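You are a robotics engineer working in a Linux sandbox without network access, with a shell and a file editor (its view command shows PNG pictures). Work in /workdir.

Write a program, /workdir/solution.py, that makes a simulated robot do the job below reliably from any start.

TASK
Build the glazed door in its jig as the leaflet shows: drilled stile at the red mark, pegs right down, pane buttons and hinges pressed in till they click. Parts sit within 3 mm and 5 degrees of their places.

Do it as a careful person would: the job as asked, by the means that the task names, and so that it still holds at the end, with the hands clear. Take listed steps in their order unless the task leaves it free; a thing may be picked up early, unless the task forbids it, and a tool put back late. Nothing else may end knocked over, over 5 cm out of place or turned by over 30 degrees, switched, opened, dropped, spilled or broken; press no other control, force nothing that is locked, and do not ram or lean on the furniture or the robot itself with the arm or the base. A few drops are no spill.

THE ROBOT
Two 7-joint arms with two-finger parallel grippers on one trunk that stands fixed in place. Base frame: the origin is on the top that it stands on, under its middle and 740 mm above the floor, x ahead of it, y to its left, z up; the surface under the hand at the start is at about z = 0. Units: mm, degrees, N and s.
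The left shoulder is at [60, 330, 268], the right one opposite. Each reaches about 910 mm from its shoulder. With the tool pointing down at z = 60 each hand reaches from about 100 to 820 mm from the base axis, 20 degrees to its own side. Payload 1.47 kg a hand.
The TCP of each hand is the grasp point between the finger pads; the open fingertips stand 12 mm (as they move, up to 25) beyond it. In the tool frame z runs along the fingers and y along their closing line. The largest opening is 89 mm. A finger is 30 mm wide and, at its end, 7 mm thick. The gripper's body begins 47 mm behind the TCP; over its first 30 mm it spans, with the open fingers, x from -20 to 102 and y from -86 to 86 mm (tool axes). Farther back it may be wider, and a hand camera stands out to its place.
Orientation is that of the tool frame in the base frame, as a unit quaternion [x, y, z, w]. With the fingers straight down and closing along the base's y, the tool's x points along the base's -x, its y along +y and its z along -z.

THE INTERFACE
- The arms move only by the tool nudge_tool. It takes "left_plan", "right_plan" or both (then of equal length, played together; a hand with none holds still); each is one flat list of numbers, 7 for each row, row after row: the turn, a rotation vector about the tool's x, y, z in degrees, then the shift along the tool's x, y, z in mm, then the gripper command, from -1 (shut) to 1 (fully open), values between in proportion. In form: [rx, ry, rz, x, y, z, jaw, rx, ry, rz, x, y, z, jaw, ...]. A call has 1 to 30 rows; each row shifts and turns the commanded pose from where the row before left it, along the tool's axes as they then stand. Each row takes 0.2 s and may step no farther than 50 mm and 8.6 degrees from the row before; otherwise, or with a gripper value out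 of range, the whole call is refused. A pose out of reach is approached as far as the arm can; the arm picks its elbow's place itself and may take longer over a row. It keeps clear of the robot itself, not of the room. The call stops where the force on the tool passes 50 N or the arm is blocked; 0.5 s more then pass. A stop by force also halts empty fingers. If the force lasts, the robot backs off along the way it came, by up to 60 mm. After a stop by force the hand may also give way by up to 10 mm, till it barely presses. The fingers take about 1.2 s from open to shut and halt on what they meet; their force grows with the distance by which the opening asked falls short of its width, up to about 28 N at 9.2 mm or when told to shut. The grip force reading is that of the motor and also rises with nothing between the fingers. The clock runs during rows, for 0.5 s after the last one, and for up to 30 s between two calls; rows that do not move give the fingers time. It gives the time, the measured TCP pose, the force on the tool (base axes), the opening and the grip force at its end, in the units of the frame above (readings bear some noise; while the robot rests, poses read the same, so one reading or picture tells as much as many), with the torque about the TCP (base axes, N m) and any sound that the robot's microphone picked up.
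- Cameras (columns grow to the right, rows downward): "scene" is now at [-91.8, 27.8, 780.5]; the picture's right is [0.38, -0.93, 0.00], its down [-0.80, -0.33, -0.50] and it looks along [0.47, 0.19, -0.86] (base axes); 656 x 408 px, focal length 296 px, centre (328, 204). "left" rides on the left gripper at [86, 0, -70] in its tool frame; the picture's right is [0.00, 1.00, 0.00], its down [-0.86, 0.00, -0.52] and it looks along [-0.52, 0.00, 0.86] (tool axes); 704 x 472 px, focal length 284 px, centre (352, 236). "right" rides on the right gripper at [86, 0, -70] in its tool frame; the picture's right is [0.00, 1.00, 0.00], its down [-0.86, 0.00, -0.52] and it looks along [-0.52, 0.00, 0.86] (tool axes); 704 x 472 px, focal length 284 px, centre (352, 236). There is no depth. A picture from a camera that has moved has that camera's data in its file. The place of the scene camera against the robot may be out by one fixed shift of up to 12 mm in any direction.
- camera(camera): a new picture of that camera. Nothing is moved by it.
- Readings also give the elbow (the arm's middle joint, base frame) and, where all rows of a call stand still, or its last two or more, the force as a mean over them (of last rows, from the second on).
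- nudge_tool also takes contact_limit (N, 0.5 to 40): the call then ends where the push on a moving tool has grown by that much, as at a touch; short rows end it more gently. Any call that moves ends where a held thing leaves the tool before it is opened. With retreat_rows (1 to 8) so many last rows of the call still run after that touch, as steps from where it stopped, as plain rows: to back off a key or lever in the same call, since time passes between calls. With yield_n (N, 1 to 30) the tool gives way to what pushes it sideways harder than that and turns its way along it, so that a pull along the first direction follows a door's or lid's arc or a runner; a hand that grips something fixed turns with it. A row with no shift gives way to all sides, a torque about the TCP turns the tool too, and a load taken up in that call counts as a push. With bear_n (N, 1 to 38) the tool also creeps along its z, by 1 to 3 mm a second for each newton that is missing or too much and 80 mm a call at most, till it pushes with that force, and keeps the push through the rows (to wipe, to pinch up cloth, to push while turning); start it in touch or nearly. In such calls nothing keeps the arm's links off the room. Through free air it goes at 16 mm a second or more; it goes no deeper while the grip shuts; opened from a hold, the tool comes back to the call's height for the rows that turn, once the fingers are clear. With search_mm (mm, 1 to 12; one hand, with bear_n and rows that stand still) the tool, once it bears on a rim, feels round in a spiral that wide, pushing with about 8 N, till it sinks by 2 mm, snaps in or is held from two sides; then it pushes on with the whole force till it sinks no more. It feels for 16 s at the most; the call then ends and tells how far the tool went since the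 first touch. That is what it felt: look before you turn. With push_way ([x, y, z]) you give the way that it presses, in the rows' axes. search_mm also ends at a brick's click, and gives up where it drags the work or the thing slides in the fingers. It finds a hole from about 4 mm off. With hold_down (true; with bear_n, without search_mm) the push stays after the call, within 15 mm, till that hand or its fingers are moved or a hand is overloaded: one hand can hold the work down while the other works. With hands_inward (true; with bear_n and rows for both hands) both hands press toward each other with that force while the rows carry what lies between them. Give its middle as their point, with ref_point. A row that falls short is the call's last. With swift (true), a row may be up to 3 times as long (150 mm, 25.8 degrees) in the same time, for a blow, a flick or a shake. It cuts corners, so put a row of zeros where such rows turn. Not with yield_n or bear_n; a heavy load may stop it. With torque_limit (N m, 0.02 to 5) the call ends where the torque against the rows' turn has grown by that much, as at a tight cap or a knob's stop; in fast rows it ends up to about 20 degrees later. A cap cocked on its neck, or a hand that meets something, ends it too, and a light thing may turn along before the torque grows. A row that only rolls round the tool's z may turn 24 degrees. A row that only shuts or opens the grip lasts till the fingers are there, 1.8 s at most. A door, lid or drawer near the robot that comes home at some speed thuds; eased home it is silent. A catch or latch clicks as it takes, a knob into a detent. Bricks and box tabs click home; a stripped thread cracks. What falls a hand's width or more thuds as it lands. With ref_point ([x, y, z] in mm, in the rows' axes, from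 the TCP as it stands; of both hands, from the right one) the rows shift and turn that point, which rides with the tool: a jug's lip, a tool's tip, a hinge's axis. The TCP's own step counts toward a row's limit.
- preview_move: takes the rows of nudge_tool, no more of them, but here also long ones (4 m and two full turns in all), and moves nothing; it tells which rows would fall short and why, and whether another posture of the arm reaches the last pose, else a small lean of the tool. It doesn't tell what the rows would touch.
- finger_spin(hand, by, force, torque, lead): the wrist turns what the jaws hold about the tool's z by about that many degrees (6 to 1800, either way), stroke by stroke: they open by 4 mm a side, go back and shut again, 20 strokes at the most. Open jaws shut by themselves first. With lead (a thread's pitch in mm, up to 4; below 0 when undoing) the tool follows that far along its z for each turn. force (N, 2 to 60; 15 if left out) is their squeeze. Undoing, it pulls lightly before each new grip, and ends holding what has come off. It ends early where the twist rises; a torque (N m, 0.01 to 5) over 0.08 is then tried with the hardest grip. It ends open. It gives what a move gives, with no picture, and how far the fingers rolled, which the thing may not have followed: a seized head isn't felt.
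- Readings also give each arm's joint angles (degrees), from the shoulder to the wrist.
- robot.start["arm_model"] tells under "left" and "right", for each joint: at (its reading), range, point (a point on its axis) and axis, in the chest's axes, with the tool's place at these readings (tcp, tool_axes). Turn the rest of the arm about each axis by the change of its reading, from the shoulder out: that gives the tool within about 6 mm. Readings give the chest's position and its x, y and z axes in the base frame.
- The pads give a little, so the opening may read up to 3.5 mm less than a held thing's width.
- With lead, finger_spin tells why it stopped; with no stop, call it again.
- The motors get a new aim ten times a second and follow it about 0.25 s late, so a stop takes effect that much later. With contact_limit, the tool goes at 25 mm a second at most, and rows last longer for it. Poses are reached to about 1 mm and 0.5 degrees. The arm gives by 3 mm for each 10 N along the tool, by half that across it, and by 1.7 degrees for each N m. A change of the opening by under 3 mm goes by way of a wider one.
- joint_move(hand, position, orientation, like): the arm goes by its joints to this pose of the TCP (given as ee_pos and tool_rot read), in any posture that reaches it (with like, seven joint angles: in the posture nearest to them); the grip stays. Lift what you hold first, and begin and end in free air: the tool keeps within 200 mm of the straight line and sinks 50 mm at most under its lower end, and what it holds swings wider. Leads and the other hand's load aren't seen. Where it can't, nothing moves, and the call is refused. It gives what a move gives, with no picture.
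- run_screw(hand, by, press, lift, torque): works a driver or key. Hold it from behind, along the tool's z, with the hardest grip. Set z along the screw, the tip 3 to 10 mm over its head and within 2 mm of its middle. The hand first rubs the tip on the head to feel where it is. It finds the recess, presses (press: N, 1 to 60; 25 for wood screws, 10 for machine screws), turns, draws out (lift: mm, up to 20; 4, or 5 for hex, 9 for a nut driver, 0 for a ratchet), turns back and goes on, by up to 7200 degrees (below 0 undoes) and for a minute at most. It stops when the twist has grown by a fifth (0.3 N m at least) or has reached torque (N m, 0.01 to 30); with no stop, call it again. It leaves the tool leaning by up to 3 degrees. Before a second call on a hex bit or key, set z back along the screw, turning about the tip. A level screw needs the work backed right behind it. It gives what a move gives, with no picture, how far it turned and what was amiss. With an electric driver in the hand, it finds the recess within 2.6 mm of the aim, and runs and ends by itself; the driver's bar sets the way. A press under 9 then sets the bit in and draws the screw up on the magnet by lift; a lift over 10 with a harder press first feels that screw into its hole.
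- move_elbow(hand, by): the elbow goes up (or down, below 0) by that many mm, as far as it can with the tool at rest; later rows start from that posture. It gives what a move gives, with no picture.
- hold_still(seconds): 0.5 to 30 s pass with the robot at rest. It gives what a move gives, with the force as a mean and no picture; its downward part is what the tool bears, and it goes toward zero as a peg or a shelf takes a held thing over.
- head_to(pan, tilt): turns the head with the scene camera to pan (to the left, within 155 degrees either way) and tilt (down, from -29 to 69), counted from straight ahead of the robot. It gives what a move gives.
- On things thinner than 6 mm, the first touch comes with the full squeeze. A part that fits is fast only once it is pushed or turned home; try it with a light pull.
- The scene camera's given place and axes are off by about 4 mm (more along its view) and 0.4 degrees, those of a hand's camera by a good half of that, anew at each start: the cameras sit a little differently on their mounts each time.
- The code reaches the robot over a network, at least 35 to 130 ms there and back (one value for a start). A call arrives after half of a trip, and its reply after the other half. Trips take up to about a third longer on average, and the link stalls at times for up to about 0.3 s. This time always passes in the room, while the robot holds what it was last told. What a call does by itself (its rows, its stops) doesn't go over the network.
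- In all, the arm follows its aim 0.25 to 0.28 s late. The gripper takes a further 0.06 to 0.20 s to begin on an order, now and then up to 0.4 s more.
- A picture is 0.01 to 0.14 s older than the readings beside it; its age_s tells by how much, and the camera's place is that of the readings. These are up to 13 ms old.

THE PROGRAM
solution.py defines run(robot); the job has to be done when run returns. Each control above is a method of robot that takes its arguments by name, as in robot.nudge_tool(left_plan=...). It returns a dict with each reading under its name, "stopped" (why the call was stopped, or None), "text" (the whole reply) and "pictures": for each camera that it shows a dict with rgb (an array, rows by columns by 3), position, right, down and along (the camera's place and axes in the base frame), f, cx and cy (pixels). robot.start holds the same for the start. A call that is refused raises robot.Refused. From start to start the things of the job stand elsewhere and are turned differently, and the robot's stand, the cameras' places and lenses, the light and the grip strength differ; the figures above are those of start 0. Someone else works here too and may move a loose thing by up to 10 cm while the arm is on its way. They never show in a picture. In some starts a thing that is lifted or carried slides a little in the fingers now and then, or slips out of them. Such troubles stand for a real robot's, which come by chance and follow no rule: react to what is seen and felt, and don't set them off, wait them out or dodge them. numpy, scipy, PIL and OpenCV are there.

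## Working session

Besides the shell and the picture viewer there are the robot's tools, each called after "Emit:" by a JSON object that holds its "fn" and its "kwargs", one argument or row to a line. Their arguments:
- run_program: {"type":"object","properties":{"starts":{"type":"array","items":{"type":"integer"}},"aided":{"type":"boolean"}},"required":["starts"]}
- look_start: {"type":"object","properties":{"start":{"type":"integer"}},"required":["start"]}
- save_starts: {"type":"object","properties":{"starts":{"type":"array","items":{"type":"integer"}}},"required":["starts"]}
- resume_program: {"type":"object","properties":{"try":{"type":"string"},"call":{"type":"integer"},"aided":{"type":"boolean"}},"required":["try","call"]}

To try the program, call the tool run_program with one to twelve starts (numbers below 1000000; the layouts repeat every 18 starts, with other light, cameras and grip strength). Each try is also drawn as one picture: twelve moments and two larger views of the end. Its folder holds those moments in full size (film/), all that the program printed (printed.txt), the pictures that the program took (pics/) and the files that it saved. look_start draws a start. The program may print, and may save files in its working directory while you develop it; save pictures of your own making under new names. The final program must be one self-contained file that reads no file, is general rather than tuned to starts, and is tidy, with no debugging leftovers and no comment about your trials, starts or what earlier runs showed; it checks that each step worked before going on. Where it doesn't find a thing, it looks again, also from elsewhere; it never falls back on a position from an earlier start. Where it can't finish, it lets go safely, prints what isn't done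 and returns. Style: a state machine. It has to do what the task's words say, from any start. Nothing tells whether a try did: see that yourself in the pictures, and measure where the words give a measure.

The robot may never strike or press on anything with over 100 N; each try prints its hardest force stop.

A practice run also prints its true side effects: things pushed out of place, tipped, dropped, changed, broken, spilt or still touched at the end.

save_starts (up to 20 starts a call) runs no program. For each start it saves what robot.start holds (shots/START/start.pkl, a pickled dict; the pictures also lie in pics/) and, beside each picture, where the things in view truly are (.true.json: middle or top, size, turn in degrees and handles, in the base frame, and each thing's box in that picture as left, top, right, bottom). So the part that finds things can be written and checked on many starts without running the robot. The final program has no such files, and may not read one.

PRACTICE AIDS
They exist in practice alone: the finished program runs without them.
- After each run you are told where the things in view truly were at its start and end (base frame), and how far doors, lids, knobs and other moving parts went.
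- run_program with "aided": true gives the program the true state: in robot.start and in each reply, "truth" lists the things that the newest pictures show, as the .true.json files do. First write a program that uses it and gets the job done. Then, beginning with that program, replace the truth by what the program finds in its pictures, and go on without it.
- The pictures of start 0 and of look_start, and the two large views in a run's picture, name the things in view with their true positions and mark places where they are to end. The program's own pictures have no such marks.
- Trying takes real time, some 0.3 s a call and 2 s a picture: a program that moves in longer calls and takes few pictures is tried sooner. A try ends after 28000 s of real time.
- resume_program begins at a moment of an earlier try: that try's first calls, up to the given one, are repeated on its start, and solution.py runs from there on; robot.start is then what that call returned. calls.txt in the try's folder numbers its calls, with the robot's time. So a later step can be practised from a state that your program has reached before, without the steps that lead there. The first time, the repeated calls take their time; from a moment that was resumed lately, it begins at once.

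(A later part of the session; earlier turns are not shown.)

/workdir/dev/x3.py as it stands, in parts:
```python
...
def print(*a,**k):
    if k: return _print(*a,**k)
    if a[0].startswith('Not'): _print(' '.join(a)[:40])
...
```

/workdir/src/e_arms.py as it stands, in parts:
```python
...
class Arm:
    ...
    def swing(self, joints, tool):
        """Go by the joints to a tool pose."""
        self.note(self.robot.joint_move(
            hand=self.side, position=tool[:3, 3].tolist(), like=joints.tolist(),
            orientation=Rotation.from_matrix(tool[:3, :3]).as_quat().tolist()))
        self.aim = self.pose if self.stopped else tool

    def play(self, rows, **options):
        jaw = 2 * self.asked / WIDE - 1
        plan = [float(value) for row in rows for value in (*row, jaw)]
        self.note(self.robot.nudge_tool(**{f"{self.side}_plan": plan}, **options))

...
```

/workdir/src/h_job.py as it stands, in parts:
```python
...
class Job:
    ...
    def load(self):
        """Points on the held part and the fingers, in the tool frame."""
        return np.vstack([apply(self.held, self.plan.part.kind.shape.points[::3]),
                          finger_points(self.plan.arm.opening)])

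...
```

```bash
cd /workdir && cat src/h_job.py
```

```text
from g_planning import *
# --------------------------------------------------------------------------- the job

STEADY_HOLD = (1, 0.3, 0.5, 0.3, 0.8, 0.3)
UPRIGHT_HOLD = (0.3, 0.3, 0.7, 0, 0, 0)
SLIPPED_HOLD = (6, 0.3, 5, 0.3, 10, 0.3)
MOST_TURN_IN_HAND = 25.0
DOWN_WITHIN = 1.3
PARTED = 60.0
TRIES_FOR_A_PART = 16
TRIES_WITH_ONE_GRIP = 3


def wiggle(size, yaw):
    """A level path that goes to and fro along the door's sides and its diagonals."""
    spokes = [(1, 0), (0, 1), (0.8, 0.8), (0.8, -0.8)]
    path = [np.multiply(spoke, part) for spoke in spokes for part in (1, 1, 0, -1, -1, 0)] + [(0, 0)] * 4
    return size * np.array(path) @ rz(yaw)[:2, :2].T


class Job:
    """The state machine: each state is a method that returns the next one."""

    def __init__(self, robot):
        self.cell = Cell(robot)
        self.plan, self.gripped, self.held, self.hold_known, self.seat = None, None, None, True, None
        self.failed, self.tries, self.misses, self.clicks = [], 0, 0, 0
        self.last_seen, self.missed_at = None, []

    def work(self, state):
        while state:
            try:
                state = state()
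            except (Trouble, self.cell.robot.Refused) as trouble:
                print(f"{state.__name__}: {trouble}")
                self.tries += 1
                if state in (self.give_up, self.finish):
                    return
                state = self.recover if self.tries < TRIES_FOR_A_PART else self.give_up

    def open_goals(self):
        filled = [id(part.goal) for part in self.cell.parts]
        return [(kind, goal) for kind in STEPS for goal in kind.goals if id(goal) not in filled]

    def forget(self, part):
        if part in self.cell.parts:
            self.cell.parts.remove(part)
        self.plan, self.last_seen = None, part.middle

    def load(self):
        """Points on the held part and the fingers, in the tool frame."""
        return np.vstack([apply(self.held, self.plan.part.kind.shape.points[::3]),
                          finger_points(self.plan.arm.opening)])

    def lift(self):
        """Raise the held part just clear of everything, first drawing it away from anything tall."""
        arm, cell, load = self.plan.arm, self.cell, self.load()
        terrain, low = Terrain(cell.things(self.plan.part), 12), Space(arm, cell.low_things(self.plan.part))
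        for distance, yaw in itertools.product(range(0, 130, 10), ALL_ROUND):
            tool = pose(rz(yaw) @ (distance, 0, 3)) @ arm.aim
            height = cell.lifts(tool[None], load, terrain)[0]
            if height < HIGHEST_LIFT and (not distance or low.distances(apply(tool, load), 5).min() > 0):
                return arm.slide(raised(arm.aim, 3), tool, raised(tool, max(height, 0)), pace=8, rest=1)
        return arm.slide(raised(arm.aim, LYING_HEIGHT + HEADROOM), contact_limit=10)

    def touch(self, spot):
        """Set the shut fingers down on the part."""
        arm = self.plan.arm
        self.cell.take_turn(arm)
        arm.grip(0)
        if not (spot and self.cell.travel(arm, spot.joints, spot.hover)):
            raise Trouble(f"no way to press on the {self.plan.part.kind.name}")
        arm.slide(raised(spot.tool, 22), pace=10)
        arm.slide(raised(spot.tool, -4), pace=4, contact_limit=3)

    # ----- measurements

    def jig_views(self):
        """Views that may show the jig: first from the hands, then from the turning head."""
        robot = self.cell.robot
        yield [arm.look() for arm in self.cell.arms]
        for tilt, pan in itertools.product((62, 45), (0, -35, 35, -70, 70)):
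            robot.head_to(pan=pan, tilt=tilt)
            yield [View(robot.camera(camera="scene")["pictures"]["scene"])]

    def sight_part(self):
        """Look at the part that is about to be picked up; gives how far it is from where it was.

        A part that was missed here before, and then found to lie just the same, only shows badly from here.
        """
        part, search = self.plan.part, self.cell.search(self.plan.arm)
        evidence = search.evidence(part.kind, [other for other in self.cell.parts if other is not part])
        yaws = (0, 180) if part.level and len(part.kind.twins) == 1 else (0,)
        guesses = [pose(part.pose[:3, 0] * (shift, shift, 0)) @ part.pose @ pose(turn=rz(yaw))
                   for shift in (0, -4, 4) for yaw in yaws]
        sightings = [search.judge(part.kind, guess, evidence, 0.3, 0.45) for guess in guesses]
        seen = max(filter(None, sightings), key=lambda sighting: sighting.worth, default=None)
        if seen is None and any(length(part.middle - place) < 2 for place in self.missed_at):
            return 0.0
        if seen is None:
            dbg(search.view, [part])
            self.missed_at.append(part.middle)
            raise Trouble(f"the {part.kind.name} isn't where it was")
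        log('sight', P(inverse(part.pose) @ seen.pose), round(float(seen.worth), 2))
        part.pose = pose(seen.pose[:3, 3], part.pose[:3, :3]) if part.kind.round and part.level else seen.pose
        dbg(search.view, [part])
        return max(gap(part.pose, self.plan.pick.place))

    def sight_held(self):
        """Look at how the part sits in the fingers; gives the view.

        The camera sees little of a round part's tilt, so that is only doubted after it has been pushed.
        """
        plan, arm, kind = self.plan, self.plan.arm, self.plan.part.kind
        if not (arm.holds and abs(arm.opening - plan.grasp.width) < 4.5):
            raise Trouble(f"the {plan.part.kind.name} isn't in the fingers as it should be")
        view = arm.look()

        def fit_near(x, z, tilt, freedom, spreads):
            guess = moved(pose(pads), np.array([x, 0, z, 0, tilt, 0])) @ pose(-pads) @ self.gripped
            return Fit(kind.shape, guess, views, freedom, spreads, floor=-np.inf)

        views, pads, axis = [view.from_tool()], UP * (tip_of(arm.opening) - 8), -self.gripped[::2, 2]
        if kind.round:
            fit = fit_near(0, 0, 0, UPRIGHT_HOLD, (2, 1))
            slipped = best_fit(fit_near(*(axis * slide), tilt, UPRIGHT_HOLD, (2, 1)) for slide in np.arange(-3, 8, 1.5)
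                               for tilt in (range(-24, 25, 3) if self.misses else [0]))
        else:
            fit = best_fit(fit_near(x, 0, 0, STEADY_HOLD, (3, 2, 1)) for x in (0, -1.3, 1.3))
            guesses = [(x, *rest) for x in (0, -4, 4, -9, 9) for rest in ((0, 0), (5, 0), (0, -12), (0, 12))]
            if fit.score < 0.4:
                guesses += itertools.product((0, -8, 8), (0, 8), (25, -25, 40, -40, 55, -55, 70, -70))
            slipped = max((fit_near(*guess, SLIPPED_HOLD, (6, 3, 2, 1)) for guess in guesses),
                          key=lambda other: other.score * np.sqrt(other.share))
        if slipped.score > fit.score + 0.08:
            log('SLID', P(slipped.pose @ inverse(self.gripped)), '%.2f %.2f' % (fit.score, slipped.score))
            fit, self.gripped = slipped, slipped.pose
        log('held', P(fit.pose @ plan.grasp.shut.tool), '%.2f %.2f' % (fit.score, slipped.score))
        self.hold_known = kind.round or fit.score > (0.28 if kind is HINGES or len(self.failed) > 1 else 0.4)
        if not self.hold_known:
            raise Trouble(f"can't make out the {kind.name} in the fingers")
        self.held, plan.part.pose = fit.pose, view.tool @ fit.pose
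        dbg(view, [plan.part])
        if gap(inverse(self.held), plan.grasp.shut.tool)[1] > MOST_TURN_IN_HAND:
            raise Trouble(f"the {kind.name} has turned in the fingers")
        return view

    def seat_of(self, view):
        """Where the held part has to go, allowing for how the parts that take it really lie."""
        plan, cell = self.plan, self.cell
        hosts = [part for part in cell.parts if part.goal is not None and part.kind.tone == "wood"]
        if plan.goal is None or not len(plan.part.kind.anchors):
            return plan.put.place
        anchors, shifts = apply(plan.put.place, plan.part.kind.anchors), []
        for anchor in anchors:
            host = min(hosts, key=lambda part: part.kind.shape.distance(apply(inverse(part.pose), [anchor]))[0])
            fit = Fit(host.kind.shape, host.nominal, [view], (1, 1, 0, 0, 0, 0.3), (3, 2, 1), cell.things(host),
                      FACE - 10)
            shifts.append(apply(fit.pose @ inverse(host.nominal), anchor) - anchor)
        log('   host', *[s[:2].round(1) for s in shifts])
        arms = (anchors - anchors.mean(0)) * (1, 1, 0)
        turn = np.degrees(np.cross(arms, shifts)[:, 2].sum() / ((arms ** 2).sum() + 4000))
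        return moved(plan.put.place, np.r_[np.clip(np.mean(shifts, 0)[:2], -1, 1), 0, 0, 0, turn])

    def sight_seat(self):
        """Look at the held part and its place; gives the tool's pose with the part down."""
        self.seat = self.seat_of(self.sight_held())
        return self.tool_when_down()

    def tool_when_down(self):
        return raised(self.seat @ inverse(self.held), self.shortfall())

    def shortfall(self):
        """How far the held part is above its place when the fingertips meet the door or the jig."""
        tips = apply(self.seat @ inverse(self.held), finger_points(self.plan.arm.opening))[:, 2].min()
        return 0.0 if self.plan.goal is None else max(self.plan.grasp.overlap, BED - tips)

    def entry_height(self):
        """How far above its place the held part is clear of everything."""
        plan = self.plan
        space, points = self.cell.space(plan.arm, plan.part), apply(plan.put.place, plan.part.kind.shape.points)
        return 2 + next((up for up in range(4, 50) if space.distances(points + up * UP, 5).min() > 3), 50)

    # ----- states

    def set_up(self):
        """Find the jig, gauge both hand cameras on it, and look over the bench."""
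        cell = self.cell
        jig = next(filter(None, (best_fit(map(find_jig, views)) for views in self.jig_views())), None)
        if jig is None:
            return self.give_up
        cell.jig = raised(jig.pose, -jig.pose[2, 3])
        near, far = sorted(cell.arms, key=lambda arm: length(arm.shoulder - cell.jig[:3, 3]))
        cell.calibrate(near, True)
        cell.calibrate(far, False)
        self.last_seen = apply(cell.jig, (100, 0, 0))
        cell.survey(self.last_seen, 380, [BUTTONS])
        return self.find_parts

    def find_parts(self):
        """Look for whatever is missing, however it may lie."""
        for distance in (300, 380, 240):
            self.cell.survey(self.last_seen, distance, STEPS)
        return self.choose

    def choose(self):
        """Take the next goal in the leaflet's order, a part for it, and a way to bring it there.

        A part that has come to lie over a goal goes first.
        """
        cell, self.plan, self.held, self.misses = self.cell, None, None, 0
        if not self.open_goals():
            return self.finish
        self.tries += 1
        kind, first = self.open_goals()[0]
        loose = [part for part in cell.parts if part.kind is kind and part.goal is None]
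        pairs = [(part, goal) for other, goal in self.open_goals() if other is kind
                 for part in loose if part.covers(cell.jig @ goal)] or [(part, first) for part in loose]
        pairs.sort(key=lambda pair: (not pair[0].level, gap(pair[0].pose, cell.jig @ pair[1])[0]))
        means = (Planner.best, self.approach), (Planner.drawing_in, self.press), (Planner.drawing_away, self.draw_away)
        for (make_plan, state), (part, goal) in itertools.product(means, pairs):
            doubtful = part.worth < INSPECTED and (self.failed or not part.level) and not cell.in_rack(part)
            if doubtful and not cell.inspect(part):
                self.forget(part)
                raise Trouble(f"the {kind.name} isn't where it seemed to be")
            if length(way_to_foot(part.middle)) < NEAR_FOOT:
                cell.park(*cell.arms)
            self.plan = make_plan(Planner(cell, part, goal, self.failed))
            if self.plan and self.tries <= TRIES_FOR_A_PART:
                self.seat = self.plan.put.place
                return state
        return self.give_up

    def draw_away(self):
        """The fingers can't grip the part where it lies: draw it toward free room under their tips."""
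        plan = self.plan
        self.touch(plan.pick)
        plan.arm.bear(4, np.linspace(0, (plan.put.place - plan.part.pose)[:2, 3], 20))
        plan.part.pose = plan.put.place
        plan.arm.slide(raised(plan.arm.aim, HOVER), pace=8)
        return self.recover

    def approach(self):
        """Bring the open fingers over the part, and see that it is still there."""
        plan, arm = self.plan, self.plan.arm
        plan.part.pose, self.hold_known = plan.pick.place, True
        self.cell.take_turn(arm)
        arm.grip(plan.pick.opening)
        if not self.cell.travel(arm, plan.pick.joints, plan.pick.hover):
            raise Trouble(f"no way to the {plan.part.kind.name}")
        if self.sight_part() > 4:
            return self.choose
        tool = plan.part.pose @ plan.grasp.tool
        arm.slide(pose(24 * way_out(tool)) @ tool, pace=10, rest=2)
        return self.pick

    def pick(self):
        """Grip the part and lift it."""
        plan, arm = self.plan, self.plan.arm
        self.sight_part()
        tool = plan.part.pose @ plan.grasp.tool
        if not arm.slide(raised(tool, -0.7), pace=5, contact_limit=5) and gap(arm.pose, tool)[0] > 2.5:
            arm.refused += [] if arm.stopped else [tool]
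            raise Trouble(f"the fingers don't get down beside the {plan.part.kind.name}")
        arm.grip(plan.grasp.width - 10)
        missed_by = apply(inverse(arm.pose), tool[:3, 3]) * (1, 0, 1)
        self.held = self.gripped = pose(missed_by) @ inverse(plan.grasp.shut.tool)
        self.lift()
        return self.carry

    def carry(self):
        """Bring the part over its place."""
        plan, arm, cell = self.plan, self.plan.arm, self.cell
        self.sight_held()
        load, terrain = self.load(), Terrain(cell.things(plan.part), 12)
        if not cell.glide(arm, plan.put.place @ inverse(self.held), load, terrain):
            log('NOGLIDE')
            arm.slide(raised(arm.aim, 30))
            if not cell.travel(arm, plan.put.joints, plan.put.hover, plan.part, load[::3]):
                raise Trouble(f"no way to carry the {plan.part.kind.name}")
        return self.line_up

    def line_up(self):
        """Lower the part to just above its place."""
        self.plan.arm.slide(raised(self.sight_seat(), self.entry_height()), pace=8, rest=2)
        return self.insert

    def insert(self):
        """Lower the part till it touches; a pane, which the fingers can't follow in, till it is well centred."""
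        plan, arm = self.plan, self.plan.arm
        tool, self.clicks = self.sight_seat(), arm.clicks
        for shift in range(4 if plan.part.kind is PANES else 1):
            if shift:
                arm.slide(raised(arm.aim, 3 + shift))
            arm.slide(raised(tool, arm.aim[2, 3] - tool[2, 3]), raised(tool, -4), pace=2.5, contact_limit=3)
            log('short', arm.pose[:3, 3] - tool[:3, 3])
            if length((arm.pose - tool)[:2, 3]) < 0.8:
                break
        return self.let_go if plan.goal is None or plan.part.kind is PANES else self.push_home

    def push_home(self):
        """Feel the part into its place, and push it down or till it clicks."""
        plan, arm, kind = self.plan, self.plan.arm, self.plan.part.kind
        tool, clicks, yaw = self.tool_when_down(), self.clicks, yaw_of(self.seat)
        feeling = [dict(force=max(kind.snap, 10), search_mm=2 + self.misses), dict(force=4, path=wiggle(2, yaw))]
        for way in 2 * (feeling if kind.round or kind.snap else feeling[::-1]):
            if arm.holds and arm.clicks == clicks and arm.pose[2, 3] - tool[2, 3] > DOWN_WITHIN:
                arm.bear(**way)
                log('short' + 'SW'['path' in way], arm.pose[:3, 3] - tool[:3, 3])
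        for force in (kind.snap, 1.4 * kind.snap):
            if force and arm.holds and arm.clicks == clicks and -2 < (arm.pose - tool)[2, 3] / DOWN_WITHIN < 3:
                arm.bear(force)
                log('shortP', arm.pose[:3, 3] - tool[:3, 3])
        if kind.snap:
            return self.let_go if arm.clicks > clicks else self.lift_again
        self.sight_held()
        proud = apply(inverse(self.seat) @ plan.part.pose, kind.shape.corners)[:, 2] - kind.shape.corners[:, 2]
        log('proud %.1f' % proud.max())
        down = arm.pose[2, 3] - tool[2, 3] < 2 * DOWN_WITHIN and (kind.press or proud.max() < 3.5 + self.shortfall())
        return self.let_go if down else self.lift_again

    def lift_again(self):
        """The part hasn't gone home: lift it for another try."""
        self.misses += 1
        if self.misses == TRIES_WITH_ONE_GRIP:
            raise Trouble(f"the {self.plan.part.kind.name} doesn't go into its place")
        self.lift()
        return self.line_up

    def let_go(self):
        plan, arm = self.plan, self.plan.arm
        arm.grip(plan.put.opening)
        self.held, plan.part.pose = None, self.seat
        arm.slide(pose(HOVER * way_out(arm.aim)) @ arm.aim, pace=12, rest=1)
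        if plan.goal is None:
            return self.look_again
        return self.press if plan.part.kind.press else self.check

    def press(self):
        """Press on the part with shut fingers, drawing it in if it lies astray, and feel that it is right down."""
        arm, part, yaw = self.plan.arm, self.plan.part, yaw_of(self.seat)
        astray = (part.middle - apply(self.seat, part.kind.shape.middle)) * (1, 1, 0)
        spot = Planner(self.cell, part, self.plan.goal, []).pressing(arm)
        self.touch(spot)
        homeward = np.linspace(0, -astray - 2.5 * unit(astray), 6 + int(length(astray)))[:, :2]
        for path in (homeward, wiggle(2, yaw), wiggle(3.5, yaw))[:1 + self.misses]:
            log('top', arm.pose[2, 3] - spot.tool[2, 3])
            arm.bear(part.kind.press, path)
            proud = arm.pose[2, 3] - spot.tool[2, 3]
            if proud < DOWN_WITHIN:
                break
        log('top', proud)
        arm.slide(raised(arm.aim, 5), spot.hover, pace=12)
        arm.grip(PARTED)
        return self.check if abs(proud) < 1.5 * DOWN_WITHIN else self.find_lodged

    def find_lodged(self):
        """The part isn't right down: see whether it has only lodged on the edge of its place."""
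        part = self.plan.part
        self.misses += 1
        if self.misses <= TRIES_WITH_ONE_GRIP and self.cell.inspect(part) and part.lodged_at(self.seat):
            return self.press
        raise Trouble(f"the {part.kind.name} isn't right down")

    def check(self):
        """See that the part sits in its place, if need be from elsewhere. One that has clicked is fast anyway."""
        plan, part, kind, cell = self.plan, self.plan.part, self.plan.part.kind, self.cell
        for again in (False, True):
            views = [search.view for search in cell.look_twice(part.middle, 220)] if again else [plan.arm.look()]
            fit, *proud = (Fit(kind.shape, raised(self.seat, height), views, screens=cell.things(part), floor=BED + 1)
                           for height in (0, 3, 6))
            log('heights', *['%.2f' % other.score for other in (fit, *proud)])
            if fit.score > max(0.35, best_fit(proud).score - 0.08) and gap(fit.pose, plan.put.place)[0] < 2.8:
                break
            log('RECHECK', P(inverse(plan.put.place) @ fit.pose), '%.2f %.2f' % (fit.score, fit.share))
            if again and not kind.snap:
                raise Trouble(f"the {kind.name} doesn't sit in its place")
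        log('PLACED', part.kind.name, P(inverse(plan.put.place) @ fit.pose), '%.2f %.2f' % (fit.score, fit.share))
        part.pose, part.goal, part.nominal = fit.pose, plan.goal, plan.put.place
        self.failed, self.missed_at, self.tries = [], [], 0
        for arm in cell.arms:
            arm.refused.clear()
        return self.choose

    def recover(self):
        """After a setback: set down what is held, or back off and look for the part anew."""
        plan = self.plan
        if plan is None:
            return self.set_up if self.last_seen is None else self.find_parts
        arm = plan.arm
        self.failed.append(plan)
        if self.held is None or not arm.holds:
            return self.back_off
        plan.part.pose, grasp = arm.pose @ self.held, Grasp(inverse(self.held), arm.opening)
        self.lift()
        put = self.hold_known and Planner(self.cell, plan.part, None, []).put_aside(arm, grasp)
        if not put:
            return self.put_back
        self.plan = Plan(arm, plan.part, grasp, plan.pick, put, None, 0)
        return self.carry

    def put_back(self):
        """Take the part back to where it was picked up, if the arm can, and lower it till it touches."""
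        plan, arm = self.plan, self.plan.arm
        self.cell.glide(arm, plan.pick.tool, self.load(), Terrain(self.cell.things(plan.part), 12))
        arm.sink()
        return self.back_off

    def back_off(self):
        """Open the fingers and raise the hand."""
        plan, arm = self.plan, self.plan.arm
        if self.held is not None:
            plan.part.pose, self.held = arm.pose @ self.held, None
        arm.grip(max(arm.opening + RELEASE * arm.holds, plan.grasp.width + RELEASE))
        arm.slide(raised(arm.aim, max(105 - arm.aim[2, 3], 10)), pace=8, rest=1)
        return self.look_again

    def look_again(self):
        """Look closely at where the part was last, and farther afield if it isn't there."""
        part, self.plan = self.plan.part, None
        if self.cell.in_rack(part) or not self.cell.inspect(part):
            self.forget(part)
        return self.find_parts

    def give_up(self):
        """Set down whatever is held, and tell what is left."""
        print("Not done:", ", ".join(kind.name for kind, _ in self.open_goals()))
        for arm in self.cell.arms:
            if arm.holds:
                arm.sink()
                arm.grip(arm.opening + RELEASE)
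                arm.slide(raised(arm.aim, HOVER))
        return self.finish if self.cell.jig is not None else None

    def finish(self):
        """Take both hands clear."""
        self.cell.park(*self.cell.arms)


def run(robot):
    job = Job(robot)
    job.work(job.set_up)
```

```bash
cd /workdir && cat src/f_cell.py src/d_finding.py
```

```text
from e_arms import *
# --------------------------------------------------------------------------- both arms at the bench

NO_LOAD = np.zeros((0, 3))
PARKED = np.array([0, -45, 0, 90, 0, 135, 0.0])
LYING_HEIGHT, HEADROOM, HIGHEST_LIFT = 18.0, 10.0, 110.0
ALL_ROUND = np.arange(0, 360, 30)
STEEP, SLANTING = (-15, 0, 15, 30), (12, 25, 0, 40)


class Cell:
    """The two arms, the jig and the parts found so far; moves the arms among them."""

    def __init__(self, robot):
        self.robot = robot
        self.arms = [Arm(robot, "left"), Arm(robot, "right")]
        self.jig, self.parts, self.parked = None, [], set()

    def other(self, arm):
        return self.arms[arm is self.arms[0]]

    def walls(self):
        return [(LEAFLET, self.jig @ LEAFLET_IN_JIG), (WALL, self.jig)]

    def screens(self):
        return self.walls() + [(TRUNK, pose())]

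    def low_things(self, without=None):
        return [(JIG_BULK, self.jig), (TRAY, self.jig)] \
            + [(part.kind.shape, part.pose) for part in self.parts if part is not without]

    def things(self, without=None):
        return self.low_things(without) + self.screens()

    # ----- moving

    def travel(self, arm, joints, tool=None, part=None, load=NO_LOAD):
        """Bring an arm, with the part that it carries, into a posture. False if there is no way."""
        tool = arm.forward(joints)[0][0] if tool is None else tool
        other = self.other(arm)
        space = Space(arm, self.things(part) + [other.body(other.joints, 25)])
        barred = []
        while len(barred) < 10 and sum((leg[1] == joints).all() for leg in barred) < 2 + bool(part):
            way = space.route(joints, load, barred)
            if way is None:
                break
            try:
                for posture in way:
                    leg = arm.joints, posture
                    arm.swing(posture, tool if posture is way[-1] else arm.forward(posture)[0][0])
                    if arm.stopped:
                        raise Trouble(f"the {arm.side} arm was stopped on its way: {arm.stopped}")
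                return True
            except self.robot.Refused:
                barred.append(leg)
        arm.refused.append(tool)
        return False

    @staticmethod
    def lifts(tools, load, terrain):
        """How far tool poses have to rise for their load to pass just over everything."""
        points = carried(tools, load)
        return (np.maximum(terrain.under(points), LYING_HEIGHT) + HEADROOM - points[..., 2]).max(1)

    def glide(self, arm, end, load, terrain):
        """Carry a load low and over open ground, so that a slip does little harm. False if there is no such way."""
        other = self.other(arm)
        space = Space(arm, self.walls() + [other.body(other.joints, 25)])

        def risk(tools):
            from_walls = Space(None, self.walls()).distances(tools[:, :3, 3] * (1, 1, 0), 200, table=False)
            return (6 + terrain.under(carried(tools, load)).mean(1) + 200 * np.exp(-from_walls / 40)).sum() \
                + 3 * self.lifts(tools, load, terrain).max()

        for tools in sorted(level_ways(arm.aim, end), key=risk):
            lifts, apart = self.lifts(tools, load, terrain), np.abs(np.subtract(*np.indices([len(tools)] * 2)))
            humps = np.clip(lifts - lifts[[0, -1]].max(), 0, HEADROOM)
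            tools[:, 2, 3] += (lifts + humps - 12 * np.maximum(apart - 1, 0)).max(1)
            joints = arm.follow([*tools, end]) if lifts.max() < HIGHEST_LIFT else None
            if joints is not None and space.arm_room(joints, arm.opening).min() > 0:
                log('  predicted', joints[-2].round(), len(tools), lifts.max().round())
                reached = arm.slide(*tools, pace=30, rest=2)
                if arm.stopped:
                    raise Trouble(f"the {arm.side} arm was stopped on its way: {arm.stopped}")
                return reached
        return False

    def park(self, *arms):
        """Fold arms up above their own feet."""
        for arm in arms:
            if arm not in self.parked and self.travel(arm, PARKED):
                self.parked.add(arm)

    def take_turn(self, arm):
        self.park(self.other(arm))
        self.parked.discard(arm)

    def space(self, arm, without=None):
        """The room that an arm has while the other one is parked."""
        return Space(arm, self.things(without) + [self.other(arm).body(PARKED, 30)])

    # ----- looking

    def viewpoints(self, arm, target, distance, yaws, leans):
        """Postures, cheapest first, from which the hand camera has the target above the fingers."""
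        space, found = self.space(arm), []
        sight = apply(MOUNT, distance * unit(np.array([0, -0.25, 1])))
        for yaw, lean in itertools.product(yaws, leans):
            tool = pose(target, pointing(yaw, lean)) @ pose(-sight)
            posture = space.posture(tool, WIDE)
            if posture and space.distances(apply(tool, finger_points(WIDE)), 20).min() > 15 and not any(
                    shape.hides(apply(inverse(place), [target + 10 * UP]), (inverse(place) @ tool @ MOUNT)[:3, 3])
                    for shape, place in self.screens()):
                found.append((posture[1] + abs(lean - leans[0]) / 40, posture[0]))
        return sorted(found, key=lambda entry: entry[0])

    def aim_camera(self, target, distance, arms=None, yaws=ALL_ROUND, leans=STEEP):
        """Point one of the hand cameras at the target; gives that arm, or None."""
        choices = [(cost + 0.6 * (arm in self.parked), arm, joints) for arm in arms or self.arms
                   for cost, joints in self.viewpoints(arm, target, distance, yaws, leans)[:3]]
        for _, arm, joints in sorted(choices, key=lambda choice: choice[0]):
            self.take_turn(arm)
            if self.travel(arm, joints):
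                return arm
        return None

    def search(self, arm):
        """Take a picture with an arm's camera, to look for parts in it."""
        other = self.other(arm)
        return Search(arm.look(), self.jig, self.screens() + [other.body(other.joints, 0)])

    def look_at(self, target, distance, yaws=ALL_ROUND, leans=STEEP):
        arm = self.aim_camera(target, distance, None, yaws, leans)
        return arm and self.search(arm)

    def look_twice(self, target, distance):
        """Up to two searches of the same spot, from well apart."""
        first = self.look_at(target, distance, leans=SLANTING)
        second = first and self.look_at(
            target, distance, yaw_of(first.view.tool) + np.arange(-100, 101, 20), SLANTING)
        return [search for search in (first, second or self.look_at(target, distance)) if search]

    def calibrate(self, arm, first):
        """Find how the arm's camera really sits, from pictures of the jig from all sides."""
        pictures = []
        for yaw, distance, leans in ((0, 250, STEEP), (90, 175, SLANTING), (180, 210, STEEP),
                                     (270, 175, SLANTING), (45, 320, STEEP), (315, 320, STEEP)):
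            away = self.jig[:3, 3] - arm.shoulder
            yaws = atan(away[1], away[0]) + arm.mirror[0] * (yaw + np.array([25, 45, 65]))
            if len(pictures) < 4 and self.aim_camera(apply(self.jig, (0, 0, BED)), distance, [arm], yaws, leans):
                pictures.append(self.robot.camera(camera=arm.side)["pictures"][arm.side])
                arm.view_of(pictures[-1])
        pictures.append(self.robot.start["pictures"][arm.side])
        views = [View(picture, pose(arm.offset) @ reported_pose(picture) @ inverse(MOUNT))
                 for picture in pictures]
        arm.mount, jig = gauge(views, self.jig, first)
        log('GAUGE', arm.side, P(jig.pose), jig.score, (arm.mount - MOUNT)[:3, 3])
        if jig.score < JIG_SCORE:
            raise Trouble(f"the {arm.side} camera's views of the jig don't agree")
        if first:
            self.jig = raised(jig.pose, -jig.pose[2, 3])

    # ----- keeping track of the parts

    def missing(self):
        return [kind for kind in STEPS if sum(part.kind is kind for part in self.parts) < len(kind.goals)]

    def survey(self, around, distance, tumbled):
        """Look over the bench, outward from a point, until no part is missing."""
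        kinds, known, sightings = self.missing(), list(self.parts), []
        grid = np.meshgrid(np.arange(BENCH[0] + 60, BENCH[1], 40), np.arange(BENCH[2] + 20, BENCH[3], 40), 10)
        unseen = apply(self.jig, np.stack(grid, -1).reshape(-1, 3))
        unseen = unseen[Space(None, self.screens()).distances(unseen) > 9]
        while len(unseen) > 3 and self.missing():
            crowds = np.exp(-(length(unseen[:, None] - unseen) / (0.45 * distance)) ** 2)
            hand = min(self.arms, key=lambda arm: arm in self.parked).shoulder
            best = (crowds @ np.exp(-length(unseen - around) / 300 - length(unseen - hand) / 500)).argmax()
            search, done = self.look_at(unseen[best], distance), crowds[best] > 0.8
            if search:
                sightings += search.find(kinds, known, tumbled)
                done |= (crowds[best] > 0.05) & np.all(
                    [search.covers(unseen + (a * 25, b * 25, 0)) for a, b in CORNERS], 0)
            unseen = unseen[~done]
            self.adopt(known, sightings, len(unseen) <= 3)
            log('SURVEY', len(unseen), [k.name for k in self.missing()])

    def adopt(self, known, sightings, last):
        """Take the surest sightings for the parts; once all seem there, inspect the doubtful ones."""
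        while True:
            self.parts = list(known)
            for part in sorted(sightings, key=lambda part: -part.worth):
                if part.kind in self.missing() and not any(new.explains(part) for new in self.parts[len(known):]):
                    self.parts.append(part)
            doubtful = [part for part in self.parts if part.worth < SURE and not self.in_rack(part)]
            if not doubtful or (self.missing() and not last):
                return
            if not self.inspect(doubtful[0]):
                sightings.remove(doubtful[0])

    def inspect(self, part):
        """Find from two close views just how a part lies. False if it isn't there."""
        return self.locate(part, self.look_twice(part.middle * (1, 1, 0.5), 180 + part.kind.shape.reach))

    def locate(self, part, searches):
        kind, others = part.kind, [other for other in self.parts if other is not part]
        views, screens = [search.view for search in searches], self.things(part)
        terrain = Terrain(self.low_things(part))
        evidence = {search: search.evidence(kind, others) for search in searches}
        dbg(views, [part], others, self.jig)

        def worth(fit):
            if any(map(Part(kind, fit.pose).overlaps, others)) or apply(fit.pose, kind.shape.corners)[:, 2].min() < -3:
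                return 0.0
            colour = np.mean([search.colour(kind, fit.pose, evidence[search])[0] for search in searches])
            return fit.score * min(1, fit.share / 0.5) + colour / 2

        guesses = [pose(depth * unit(place[:3, 3] - search.view.eye)) @ place for search in searches
                   for place in search.near(part, evidence[search], terrain) for depth in (0, -7, 7)]
        best = max((Fit(kind.shape, guess, views, FREE, (4, 2, 1), screens) for guess in guesses),
                   key=worth, default=None)
        log('INSPECT', kind.name, part.middle.round(), '%.2f' % part.worth, '->', best and (apply(best.pose, kind.shape.middle).round(1).tolist(), 'tilt %.0f %.2f %.2f' % (acos(best.pose[2, 2]), best.score, worth(best))))
        if best is None or worth(best) < 0.66:
            return False
        if acos(best.pose[2, 2]) < 3 - kind.shape.reach / 65:
            height = best.pose[2, 3] * (best.pose[2, 3] > 1.2)
            best = Fit(kind.shape, pose((*best.pose[:2, 3], height), rz(yaw_of(best.pose))), views, FLAT,
                       (2, 1), screens)
        part.pose, part.views, part.worth = best.pose, views, INSPECTED
        if kind.round:
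            x, y, z = part.pose[:3, 2]
            part.pose = pose(part.pose[:3, 3], rz(atan(x, -y)) @ rx(acos(z)))
        return True

    def in_rack(self, part):
        return part.level and any(gap(part.pose, self.jig @ home)[0] < 2.5 for home in part.kind.homes)
from c_vision import *
# --------------------------------------------------------------------------- finding the parts

LOOKALIKES = {"wood": "brown", "brown": "wood", "pale": "glass", "glass": "pale"}
FIXTURES = {"wood": [JIG_TIMBER], "brown": [JIG_TIMBER, DOOR_SIDES]}
ASTRAY = [(0, 0, 0), (8, 0, 0), (-8, 0, 0), (0, 8, 0), (0, -8, 0), (0, 0, 7), (0, 0, -7)]


def colours_of(view):
    """Each pixel's redness, yellowness and brightness, as logarithms."""
    red, green, blue = np.moveaxis(np.log(cv2.GaussianBlur(view.rgb.astype(np.float32), (0, 0), 0.9) + 5), 2, 0)
    return np.dstack([red - green, green - blue, green])


def table_colour(view):
    colours = colours_of(view)
    red, yellow, bright = np.moveaxis(colours, 2, 0)
    return np.median(colours[(red > 0) & (red < 0.24) & (yellow > 0.26) & (bright > 4.3)], 0)


def filled(size, clouds, place, project):
    """The hulls of clouds of points, in a picture whose pixels the function gives for points."""
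    image = np.zeros(size, np.uint8)
    for points in clouds:
        corners = np.clip(project(apply(place, points)), -3000, 3000)
        cv2.fillConvexPoly(image, cv2.convexHull(np.round(corners * 16).astype(np.int32)), 1, shift=4)
    return image


def paint(size, shape, place, project):
    return filled(size, [solid.corners for solid in shape.solids], place, project)


def stencil(size, shape, place, project, blur=1):
    """Weights that ask for a colour within a silhouette and against it round about.

    A hinge mirrors the bench, so only its faces that look up count.
    """
    inside = paint(size, shape, place, project)
    core, ring = inside & (1 - grown(1 - inside, 1)), grown(inside, 3 * blur) - grown(inside, blur)
    if shape is HINGES.shape:
        core &= filled(size, [solid.corners[solid.corners @ normal > limit - 0.01] for solid in shape.solids
                              for normal, limit in zip(solid.normals, solid.limits) if normal @ place[2, :3] > 0.5],
                       place, project)
    return (core / max(core.sum(), 1) - ring / max(ring.sum(), 1)).astype(np.float32) / 2


def on_bench(points, jig, margin=0):
    x, y, _ = apply(inverse(jig), points).T
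    return np.min([x - BENCH[0], BENCH[1] - x, y - BENCH[2], BENCH[3] - y], 0) > margin


class Search:
    """Looks for parts in one view: by colour and silhouette first, then by their edges."""

    def __init__(self, view, jig, screens):
        self.view, self.jig, self.screens = view, jig, screens
        rows, columns = self.size = view.rgb.shape[:2]
        points = view.on_level(np.dstack(np.meshgrid(np.arange(1.5, columns, 4), np.arange(1.5, rows, 4))), 10)
        seen = self.covers(points.reshape(-1, 3)).reshape(points.shape[:2])
        self.open = cv2.resize(seen.astype(np.uint8), (columns, rows), interpolation=cv2.INTER_NEAREST)
        red, yellow, bright = np.moveaxis(colours_of(view) - view.table, 2, 0)
        bare = (np.abs(red) < 0.03) & (np.abs(yellow) < 0.08) & (self.open > 0)
        bright = bright - (np.median(bright[bare]) if bare.sum() > 5000 else 0)
        self.tones = {"wood": (red - 0.15 * yellow > 0.035) & (red - yellow < 0.07),
                      "brown": (red > 0.13) & (bright < -0.7),
                      "pale": (yellow < -0.11) & (red > -0.16) & (red < 0.01),
                      "glass": (red < -0.06) & (bright - 5 * yellow > 1.08)}

    def covers(self, points):
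        """Which points are in plain view."""
        away = points - self.view.eye
        seen = length(away[:, :2]) < -2.2 * away[:, 2]
        seen[seen] = self.view.shows(points[seen], self.screens)
        return seen

    def evidence(self, kind, others):
        """1 where the picture has the kind's colour, -1 where not, 0 where that tells nothing."""
        coloured, taken = self.tones[kind.tone], np.zeros(self.size, np.uint8)
        alike = [(part.kind.shape, part.pose) for part in others
                 if part.kind.tone == kind.tone or (part.kind.tone == LOOKALIKES[kind.tone] and part.goal is None)]
        for shape, place in alike + [(shape, self.jig) for shape in FIXTURES.get(kind.tone, ())]:
            if (apply(place, shape.middle) - self.view.eye) @ self.view.pose[:3, 2] > 30:
                taken |= paint(self.size, shape, place, self.view.project)
        return (np.where(coloured, 1.0 - grown(taken, 2), -1) * self.open).astype(np.float32)

    def matches(self, evidence, pixels, shape, turn, level):
        """Ratings and poses of a shape that lies on a level and covers a blob."""
        eye, step = self.view.eye, max(shape.reach / 36, 0.9)
        height = level - ((shape.corners - shape.middle) @ turn[2]).min()
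        blob = self.view.on_level(pixels, height)
        middle = (blob.min(0) + blob.max(0)) / 2
        half = int(1.6 * shape.reach / step)
        play = int(min(np.ptp(blob, axis=0).max() / 2 / step + 4, 110))
        ticks = np.arange(-half - play, half + play + 1) * step
        grid = middle + np.stack(np.meshgrid(ticks, ticks, 0), -1)[:, :, 0]
        patch = cv2.remap(evidence, self.view.project(grid).astype(np.float32), None, cv2.INTER_LINEAR)

        def flatten(points):
            return (eye + (points - eye) * (height - eye[2]) / (points - eye)[:, 2:] - middle)[:, :2] / step + half

        found = []
        for yaw in range(0, 360, 4 if shape.reach > 45 else 12):
            place = pose(middle, rz(yaw) @ turn) @ pose(-shape.middle)
            weights = stencil((2 * half + 1,) * 2, shape, place, flatten)
            _, rating, _, spot = cv2.minMaxLoc(cv2.matchTemplate(patch, weights, cv2.TM_CCORR))
            found.append((rating, pose((*(np.array(spot) - play) * step, 0)) @ place))
        return [match for k, match in enumerate(found)
                if found[k - 1][0] < match[0] >= found[(k + 1) % len(found)][0]]

    def blobs(self, kind, evidence, least):
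        """The patches of a kind's colour that are of about its size, as (spot, pixels)."""
        count, labels, boxes, _ = cv2.connectedComponentsWithStats(
            cv2.morphologyEx((evidence > 0).astype(np.uint8), cv2.MORPH_OPEN, np.ones((3, 3))))
        size = np.prod(np.sort(np.ptp(kind.shape.corners, axis=0))[::2])
        for label in range(1, count):
            left, top, wide, high, area = boxes[label]
            pixels = np.argwhere(labels[top:top + high, left:left + wide] == label)[:, ::-1] + (left, top)
            spot, beside, below = self.view.on_level(pixels.mean(0) + [(0, 0), (1, 0), (0, 1)], 10)
            area = area * length(np.cross(beside - spot, below - spot))
            if least * size < area < 9 * kind.shape.reach ** 2 and on_bench(spot, self.jig, -30):
                yield spot, pixels

    def guesses(self, kind, evidence, pixels, terrain, turns):
        """Ratings and poses, the best first, in which a part may make up a blob."""
        levels = set(terrain.under(np.array([self.view.on_level(pixels.mean(0), z) for z in (10, 25, 36)])).round())
        levels |= {PANE_REST} if kind is PANES else {0.0}
        return sorted((match for turn in turns for level in levels
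                       for match in self.matches(evidence, pixels, kind.shape, turn, level)),
                      key=lambda match: -match[0])

    def colour(self, kind, place, evidence):
        """How well the colours bear out a part in a pose, and how well they could at best."""
        scale = self.view.focal / length(place[:3, 3] - self.view.eye)
        votes = evidence * stencil(self.size, kind.shape, place, self.view.project, round(0.6 + 1.2 * scale))
        return votes.sum(), np.abs(votes).sum()

    def near(self, part, evidence, terrain):
        """The likeliest poses of a part that may have tumbled from where it was last seen."""
        kind, eye = part.kind, self.view.eye
        rated = sorted((match for spot, pixels in self.blobs(kind, evidence, 0.12)
                        if length((spot - part.middle)[:2]) < kind.shape.reach + 70
                        for match in self.guesses(kind, evidence, pixels, terrain, [np.eye(3)] + kind.tumbles)[:16]),
                       key=lambda match: -match[0])
        guesses = [moved(part.pose, np.array([x, y, 0, 0, 0, yaw])) for x, y, yaw in ASTRAY]
        for _, place in rated[:32]:
            middle = apply(place, kind.shape.middle)
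            height = apply(terrain.settled(kind.shape, place), kind.shape.middle)[2]
            guesses.append(pose((middle - eye) * (height - middle[2]) / (middle - eye)[2]) @ place)
        guesses = [part.pose, terrain.settled(kind.shape, part.pose, [0])] + [place for _, place in rated[:10]] \
            + [terrain.settled(kind.shape, guess) for guess in guesses]
        fits = [Fit(kind.shape, guess, [self.view], (20, 20, 4, 8, 8, 20), (6, 3, 2), self.screens, 0.3)
                for guess in guesses]
        found = []
        for fit in sorted(fits, key=lambda fit: -fit.score * min(1, fit.share / 0.6)
                          - self.colour(kind, fit.pose, evidence)[0] / 2):
            if len(found) < 6 and all(max(gap(fit.pose, place)) > 3 for place in found):
                found.append(fit.pose)
        return found

    def judge(self, kind, guess, evidence, least=0.55, clear=1.0):
        """The part near a guess, with its worth: how well both edges and colour bear it out.

        At least so much of it has to be in view, and edges that score as clear suffice.
        A part in the rack counts for more; there, the pegs are of its colour and only edges tell.
        """
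        screens = self.screens + [(JIG_BULK, self.jig)]
        scale = self.view.focal / length(guess[:3, 3] - self.view.eye)
        spreads = (4, 2, 1) if kind.shape.reach * scale > 28 else (2, 1)
        fit = Fit(kind.shape, guess, [self.view], FLAT, spreads, screens)
        if fit.share < least or fit.score < 0.3:
            return None
        colour, at_best = self.colour(kind, fit.pose, evidence)
        if any(gap(fit.pose, self.jig @ home)[0] < 2.5 for home in kind.homes) and fit.pose[2, 2] > 0.99:
            colour = 1.3 if kind is PEGS else 1.3 * colour
        if fit.score < clear and colour < max(least, 0.72 * at_best):
            return None
        if fit.score < clear and kind in (DRILLED_STILE, PLAIN_STILE) and fit.pose[2, 2] > 0.9:
            rims = Fit(CUP_RIMS, fit.pose, [self.view], (1, 1, 0, 0, 0, 0.3), (2,), screens)
            if rims.share < 0.4 or (rims.score > 0.35) != (kind is DRILLED_STILE):
                return None
        return Part(kind, fit.pose, fit.score + colour + fit.share / 2, [self.view])

    def find(self, kinds, others, tumbled=(BUTTONS,)):
        """The parts of these kinds that the view shows besides the others, the surest first."""
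        found, taken = [], np.zeros(self.size, np.uint8)
        for small in (False, True):
            known, seen = others + found, []
            terrain = Terrain([(JIG_BULK, self.jig)] + [(part.kind.shape, part.pose) for part in known])
            for kind in (kind for kind in kinds if kind.round == small):
                evidence = self.evidence(kind, known)
                turns = [np.eye(3)] + (kind.tumbles if kind in tumbled else [])
                guesses = [self.jig @ home for home in kind.homes]
                for _, pixels in self.blobs(kind, evidence, 0.24):
                    rated = self.guesses(kind, evidence, pixels, terrain, turns)
                    guesses += [place for rating, place in rated[:4] if rating > max(0.5, rated[0][0] - 0.12)]
                seen += filter(None, (self.judge(kind, guess, evidence) for guess in guesses))
            for part in sorted(seen, key=lambda part: -part.worth):
                inside = paint(self.size, part.kind.shape, part.pose, self.view.project)
                if (inside & taken).sum() < 0.35 * inside.sum() and not any(map(part.overlaps, others)):
                    found.append(part)
                    taken |= inside
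        return found
```

View /workdir/runs/049_start123/film.png

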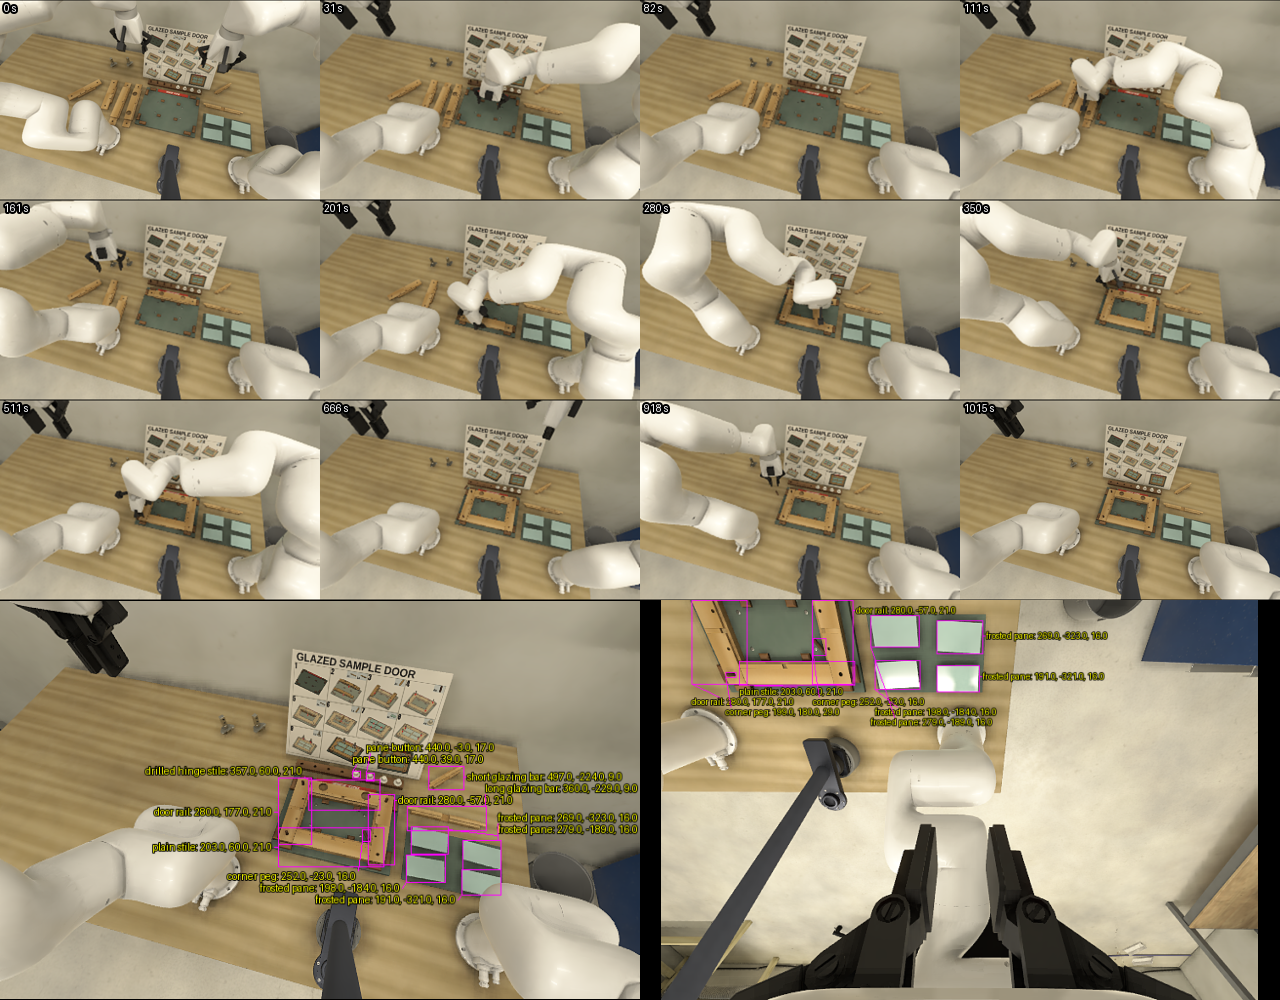

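```bash
cd /workdir && ls runs/049_start123/pics/*.png | wc -l; python3 - <<'E'
import glob,os,json,numpy as np
d='/workdir/runs/049_start123'
ps=sorted(glob.glob(d+'/pics/*.json'),key=lambda p:int(os.path.basename(p).split('_')[0]))
print(json.load(open(ps[-1])))
out=[]
for p in ps:
    j=json.load(open(p)); n=os.path.basename(p)[:-5]
    if int(n.split('_')[0])>215: out.append(f"{n.replace('_left','l').replace('_right','r')}:{','.join(str(int(x)) for x in j.get('position',[0]))}")
print(' '.join(out))
E
awk '{print $4}' runs/049_start123/calls.txt | sed 's/nudge_tool/n/;s/camera/C/;s/joint_move/j/' | tr -d '\n' | fold -w 100
```

```text
132
{'position': [440.1, 292.8, 172.7], 'right': [1.0, 0.0012, -0.0034], 'down': [0.0027, -0.8543, 0.5198], 'along': [-0.0022, -0.5198, -0.8543], 'f': 284.5, 'cx': 352.0, 'cy': 236.0, 'age_s': 0.101}
216l:383,424,122 220l:383,424,127 222l:363,178,138 225l:362,178,135 229l:364,178,110 233l:363,178,172 236l:216,632,138 238l:218,633,101 246l:221,691,265 248l:395,661,265 252l:357,506,139 254l:358,507,100 258l:359,505,105 262l:185,-55,116 264l:185,-55,112 268l:185,-55,88 272l:185,-56,151 275l:419,84,174 277l:419,85,136 281l:417,85,136 283l:383,98,147 286l:382,98,150 291l:382,98,125 303l:299,121,202 306l:417,0,174 308l:418,1,135 312l:417,0,136 314l:316,-133,147 316l:316,-132,149 319l:317,-132,125 330l:285,-102,203 366r:440,292,173 368r:440,293,135 372r:439,291,134 378r:326,311,210 380r:232,270,194 428r:379,182,174 430r:378,181,136 435r:377,182,136 437r:139,238,148 439r:139,237,150 444r:139,238,125 466r:201,265,202 470r:403,310,183 472r:404,310,146 479r:310,239,187 481r:396,296,203 495l:381,167,175 497l:475,247,175 509l:378,170,174 511l:472,250,175 515l:386,164,159 517l:386,165,122 524l:350,150,189 526l:471,171,190 540r:306,273,173 544l:474,213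,175 548l:371,164,160 550l:372,163,121 557l:346,144,191 559l:467,165,191 565r:412,300,180 567r:414,300,143 574r:309,274,189 576r:331,152,189 588r:337,212,173 592l:482,188,173 596l:401,163,159 598l:401,164,121 602l:402,162,127 604l:397,219,124 606l:396,219,102 611l:396,186,174 613l:438,302,174 618l:375,294,199 620l:374,296,161 624l:374,296,163 630l:246,-140,201 632l:288,-24,201 634l:228,11,310 637l:70,176,309 640l:345,-152,310 642l:265,346,309 646r:25,-234,309 649r:344,-355,308 651r:329,-455,215 653r:469,-18,309 655r:589,-302,309 658l:470,415,310 661l:70,496,310 664l:319,256,215 666l:260,587,310 668l:470,215,310 673r:440,292,172
CCjjCjCjCjCjjjCjCjCjCjCjCjCjjCjjCjCpreview_movepreview_movepreview_movepreview_movepreview_moveprevi
ew_movepreview_movepreview_movepreview_movepreview_movepreview_movepreview_movepreview_movepreview_m
ovepreview_movepreview_movepreview_movepreview_movepreview_movepreview_movepreview_movepreview_movep
review_movepreview_movejnjjCnCnnnCnCnCnCnnCjpreview_movepreview_movepreview_movepreview_movepreview_
movepreview_movepreview_movepreview_movepreview_movepreview_movepreview_movepreview_movepreview_move
preview_movepreview_movepreview_movepreview_movepreview_movepreview_movepreview_movepreview_moveprev
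iew_movepreview_movepreview_movepreview_movepreview_movepreview_movepreview_movepreview_movepreview_
movepreview_movepreview_movepreview_movepreview_movepreview_movepreview_movepreview_movepreview_move
preview_movepreview_movepreview_movepreview_movepreview_movepreview_movepreview_movepreview_moveprev
iew_movepreview_movenjjCnCnnjCjjjCjpreview_movepreview_movepreview_movepreview_movepreview_moveprevi
ew_movepreview_movepreview_movepreview_movepreview_movepreview_movepreview_movepreview_movepreview_m
ovepreview_movepreview_movepreview_movepreview_movenjjCnCnnnCnjjCnCnCnnCjjnjCnCnnnCnCnCnnjCnnCnjCnCn
nnnnjCjCnjCnCnnnCnnCnCnnjCnnCnjCnCnnnCnCnCnnjCnnnjnnnjnnCnjCnCnnnCnCnCnCnnnjnnnjnnCpreview_moveprevi
ew_movepreview_movepreview_movepreview_movepreview_movepreview_movepreview_movepreview_movepreview_m
ovepreview_movepreview_movepreview_movepreview_movepreview_movepreview_movepreview_movepreview_movep
review_movepreview_movepreview_movepreview_movepreview_movepreview_movepreview_movepreview_moveprevi
ew_movepreview_movepreview_movepreview_movejnjjCnCnnnCnnnjCjCpreview_movepreview_movepreview_movepre
view_movepreview_movepreview_movepreview_movepreview_movepreview_movepreview_movepreview_movepreview
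_movepreview_movepreview_movepreview_movepreview_movepreview_movepreview_movepreview_movepreview_mov
epreview_movepreview_movepreview_movepreview_movepreview_movepreview_movepreview_movepreview_movepre
view_movepreview_movepreview_movepreview_movepreview_movepreview_movepreview_movepreview_movepreview
_movepreview_movepreview_movepreview_movepreview_movepreview_movepreview_movepreview_movepreview_mov
enjCnCnnnCnCnCnnjCnnpreview_movepreview_movepreview_movepreview_movepreview_movepreview_movepreview_
movepreview_movepreview_movepreview_movenjjnnnjnnCnjCnCnnnnnjCjCjjnjnnnjnnnjCjCnjnnnjnnnjCjCnjCnCnnn
nnjCjCjnjjnnnjnnnjCjjjCnjCnCnnnnnjCjCjnjjCnCnnnnnjCjCnjnnnjnnnjCjjjCnjCnCnnnCnCnCnnnjCjCnjjCnCnnnCnn
njjCjCjCjjCjjCjCjjCjjCjCjCjCjjCjjCjjCjCjCjnjjCjj
```

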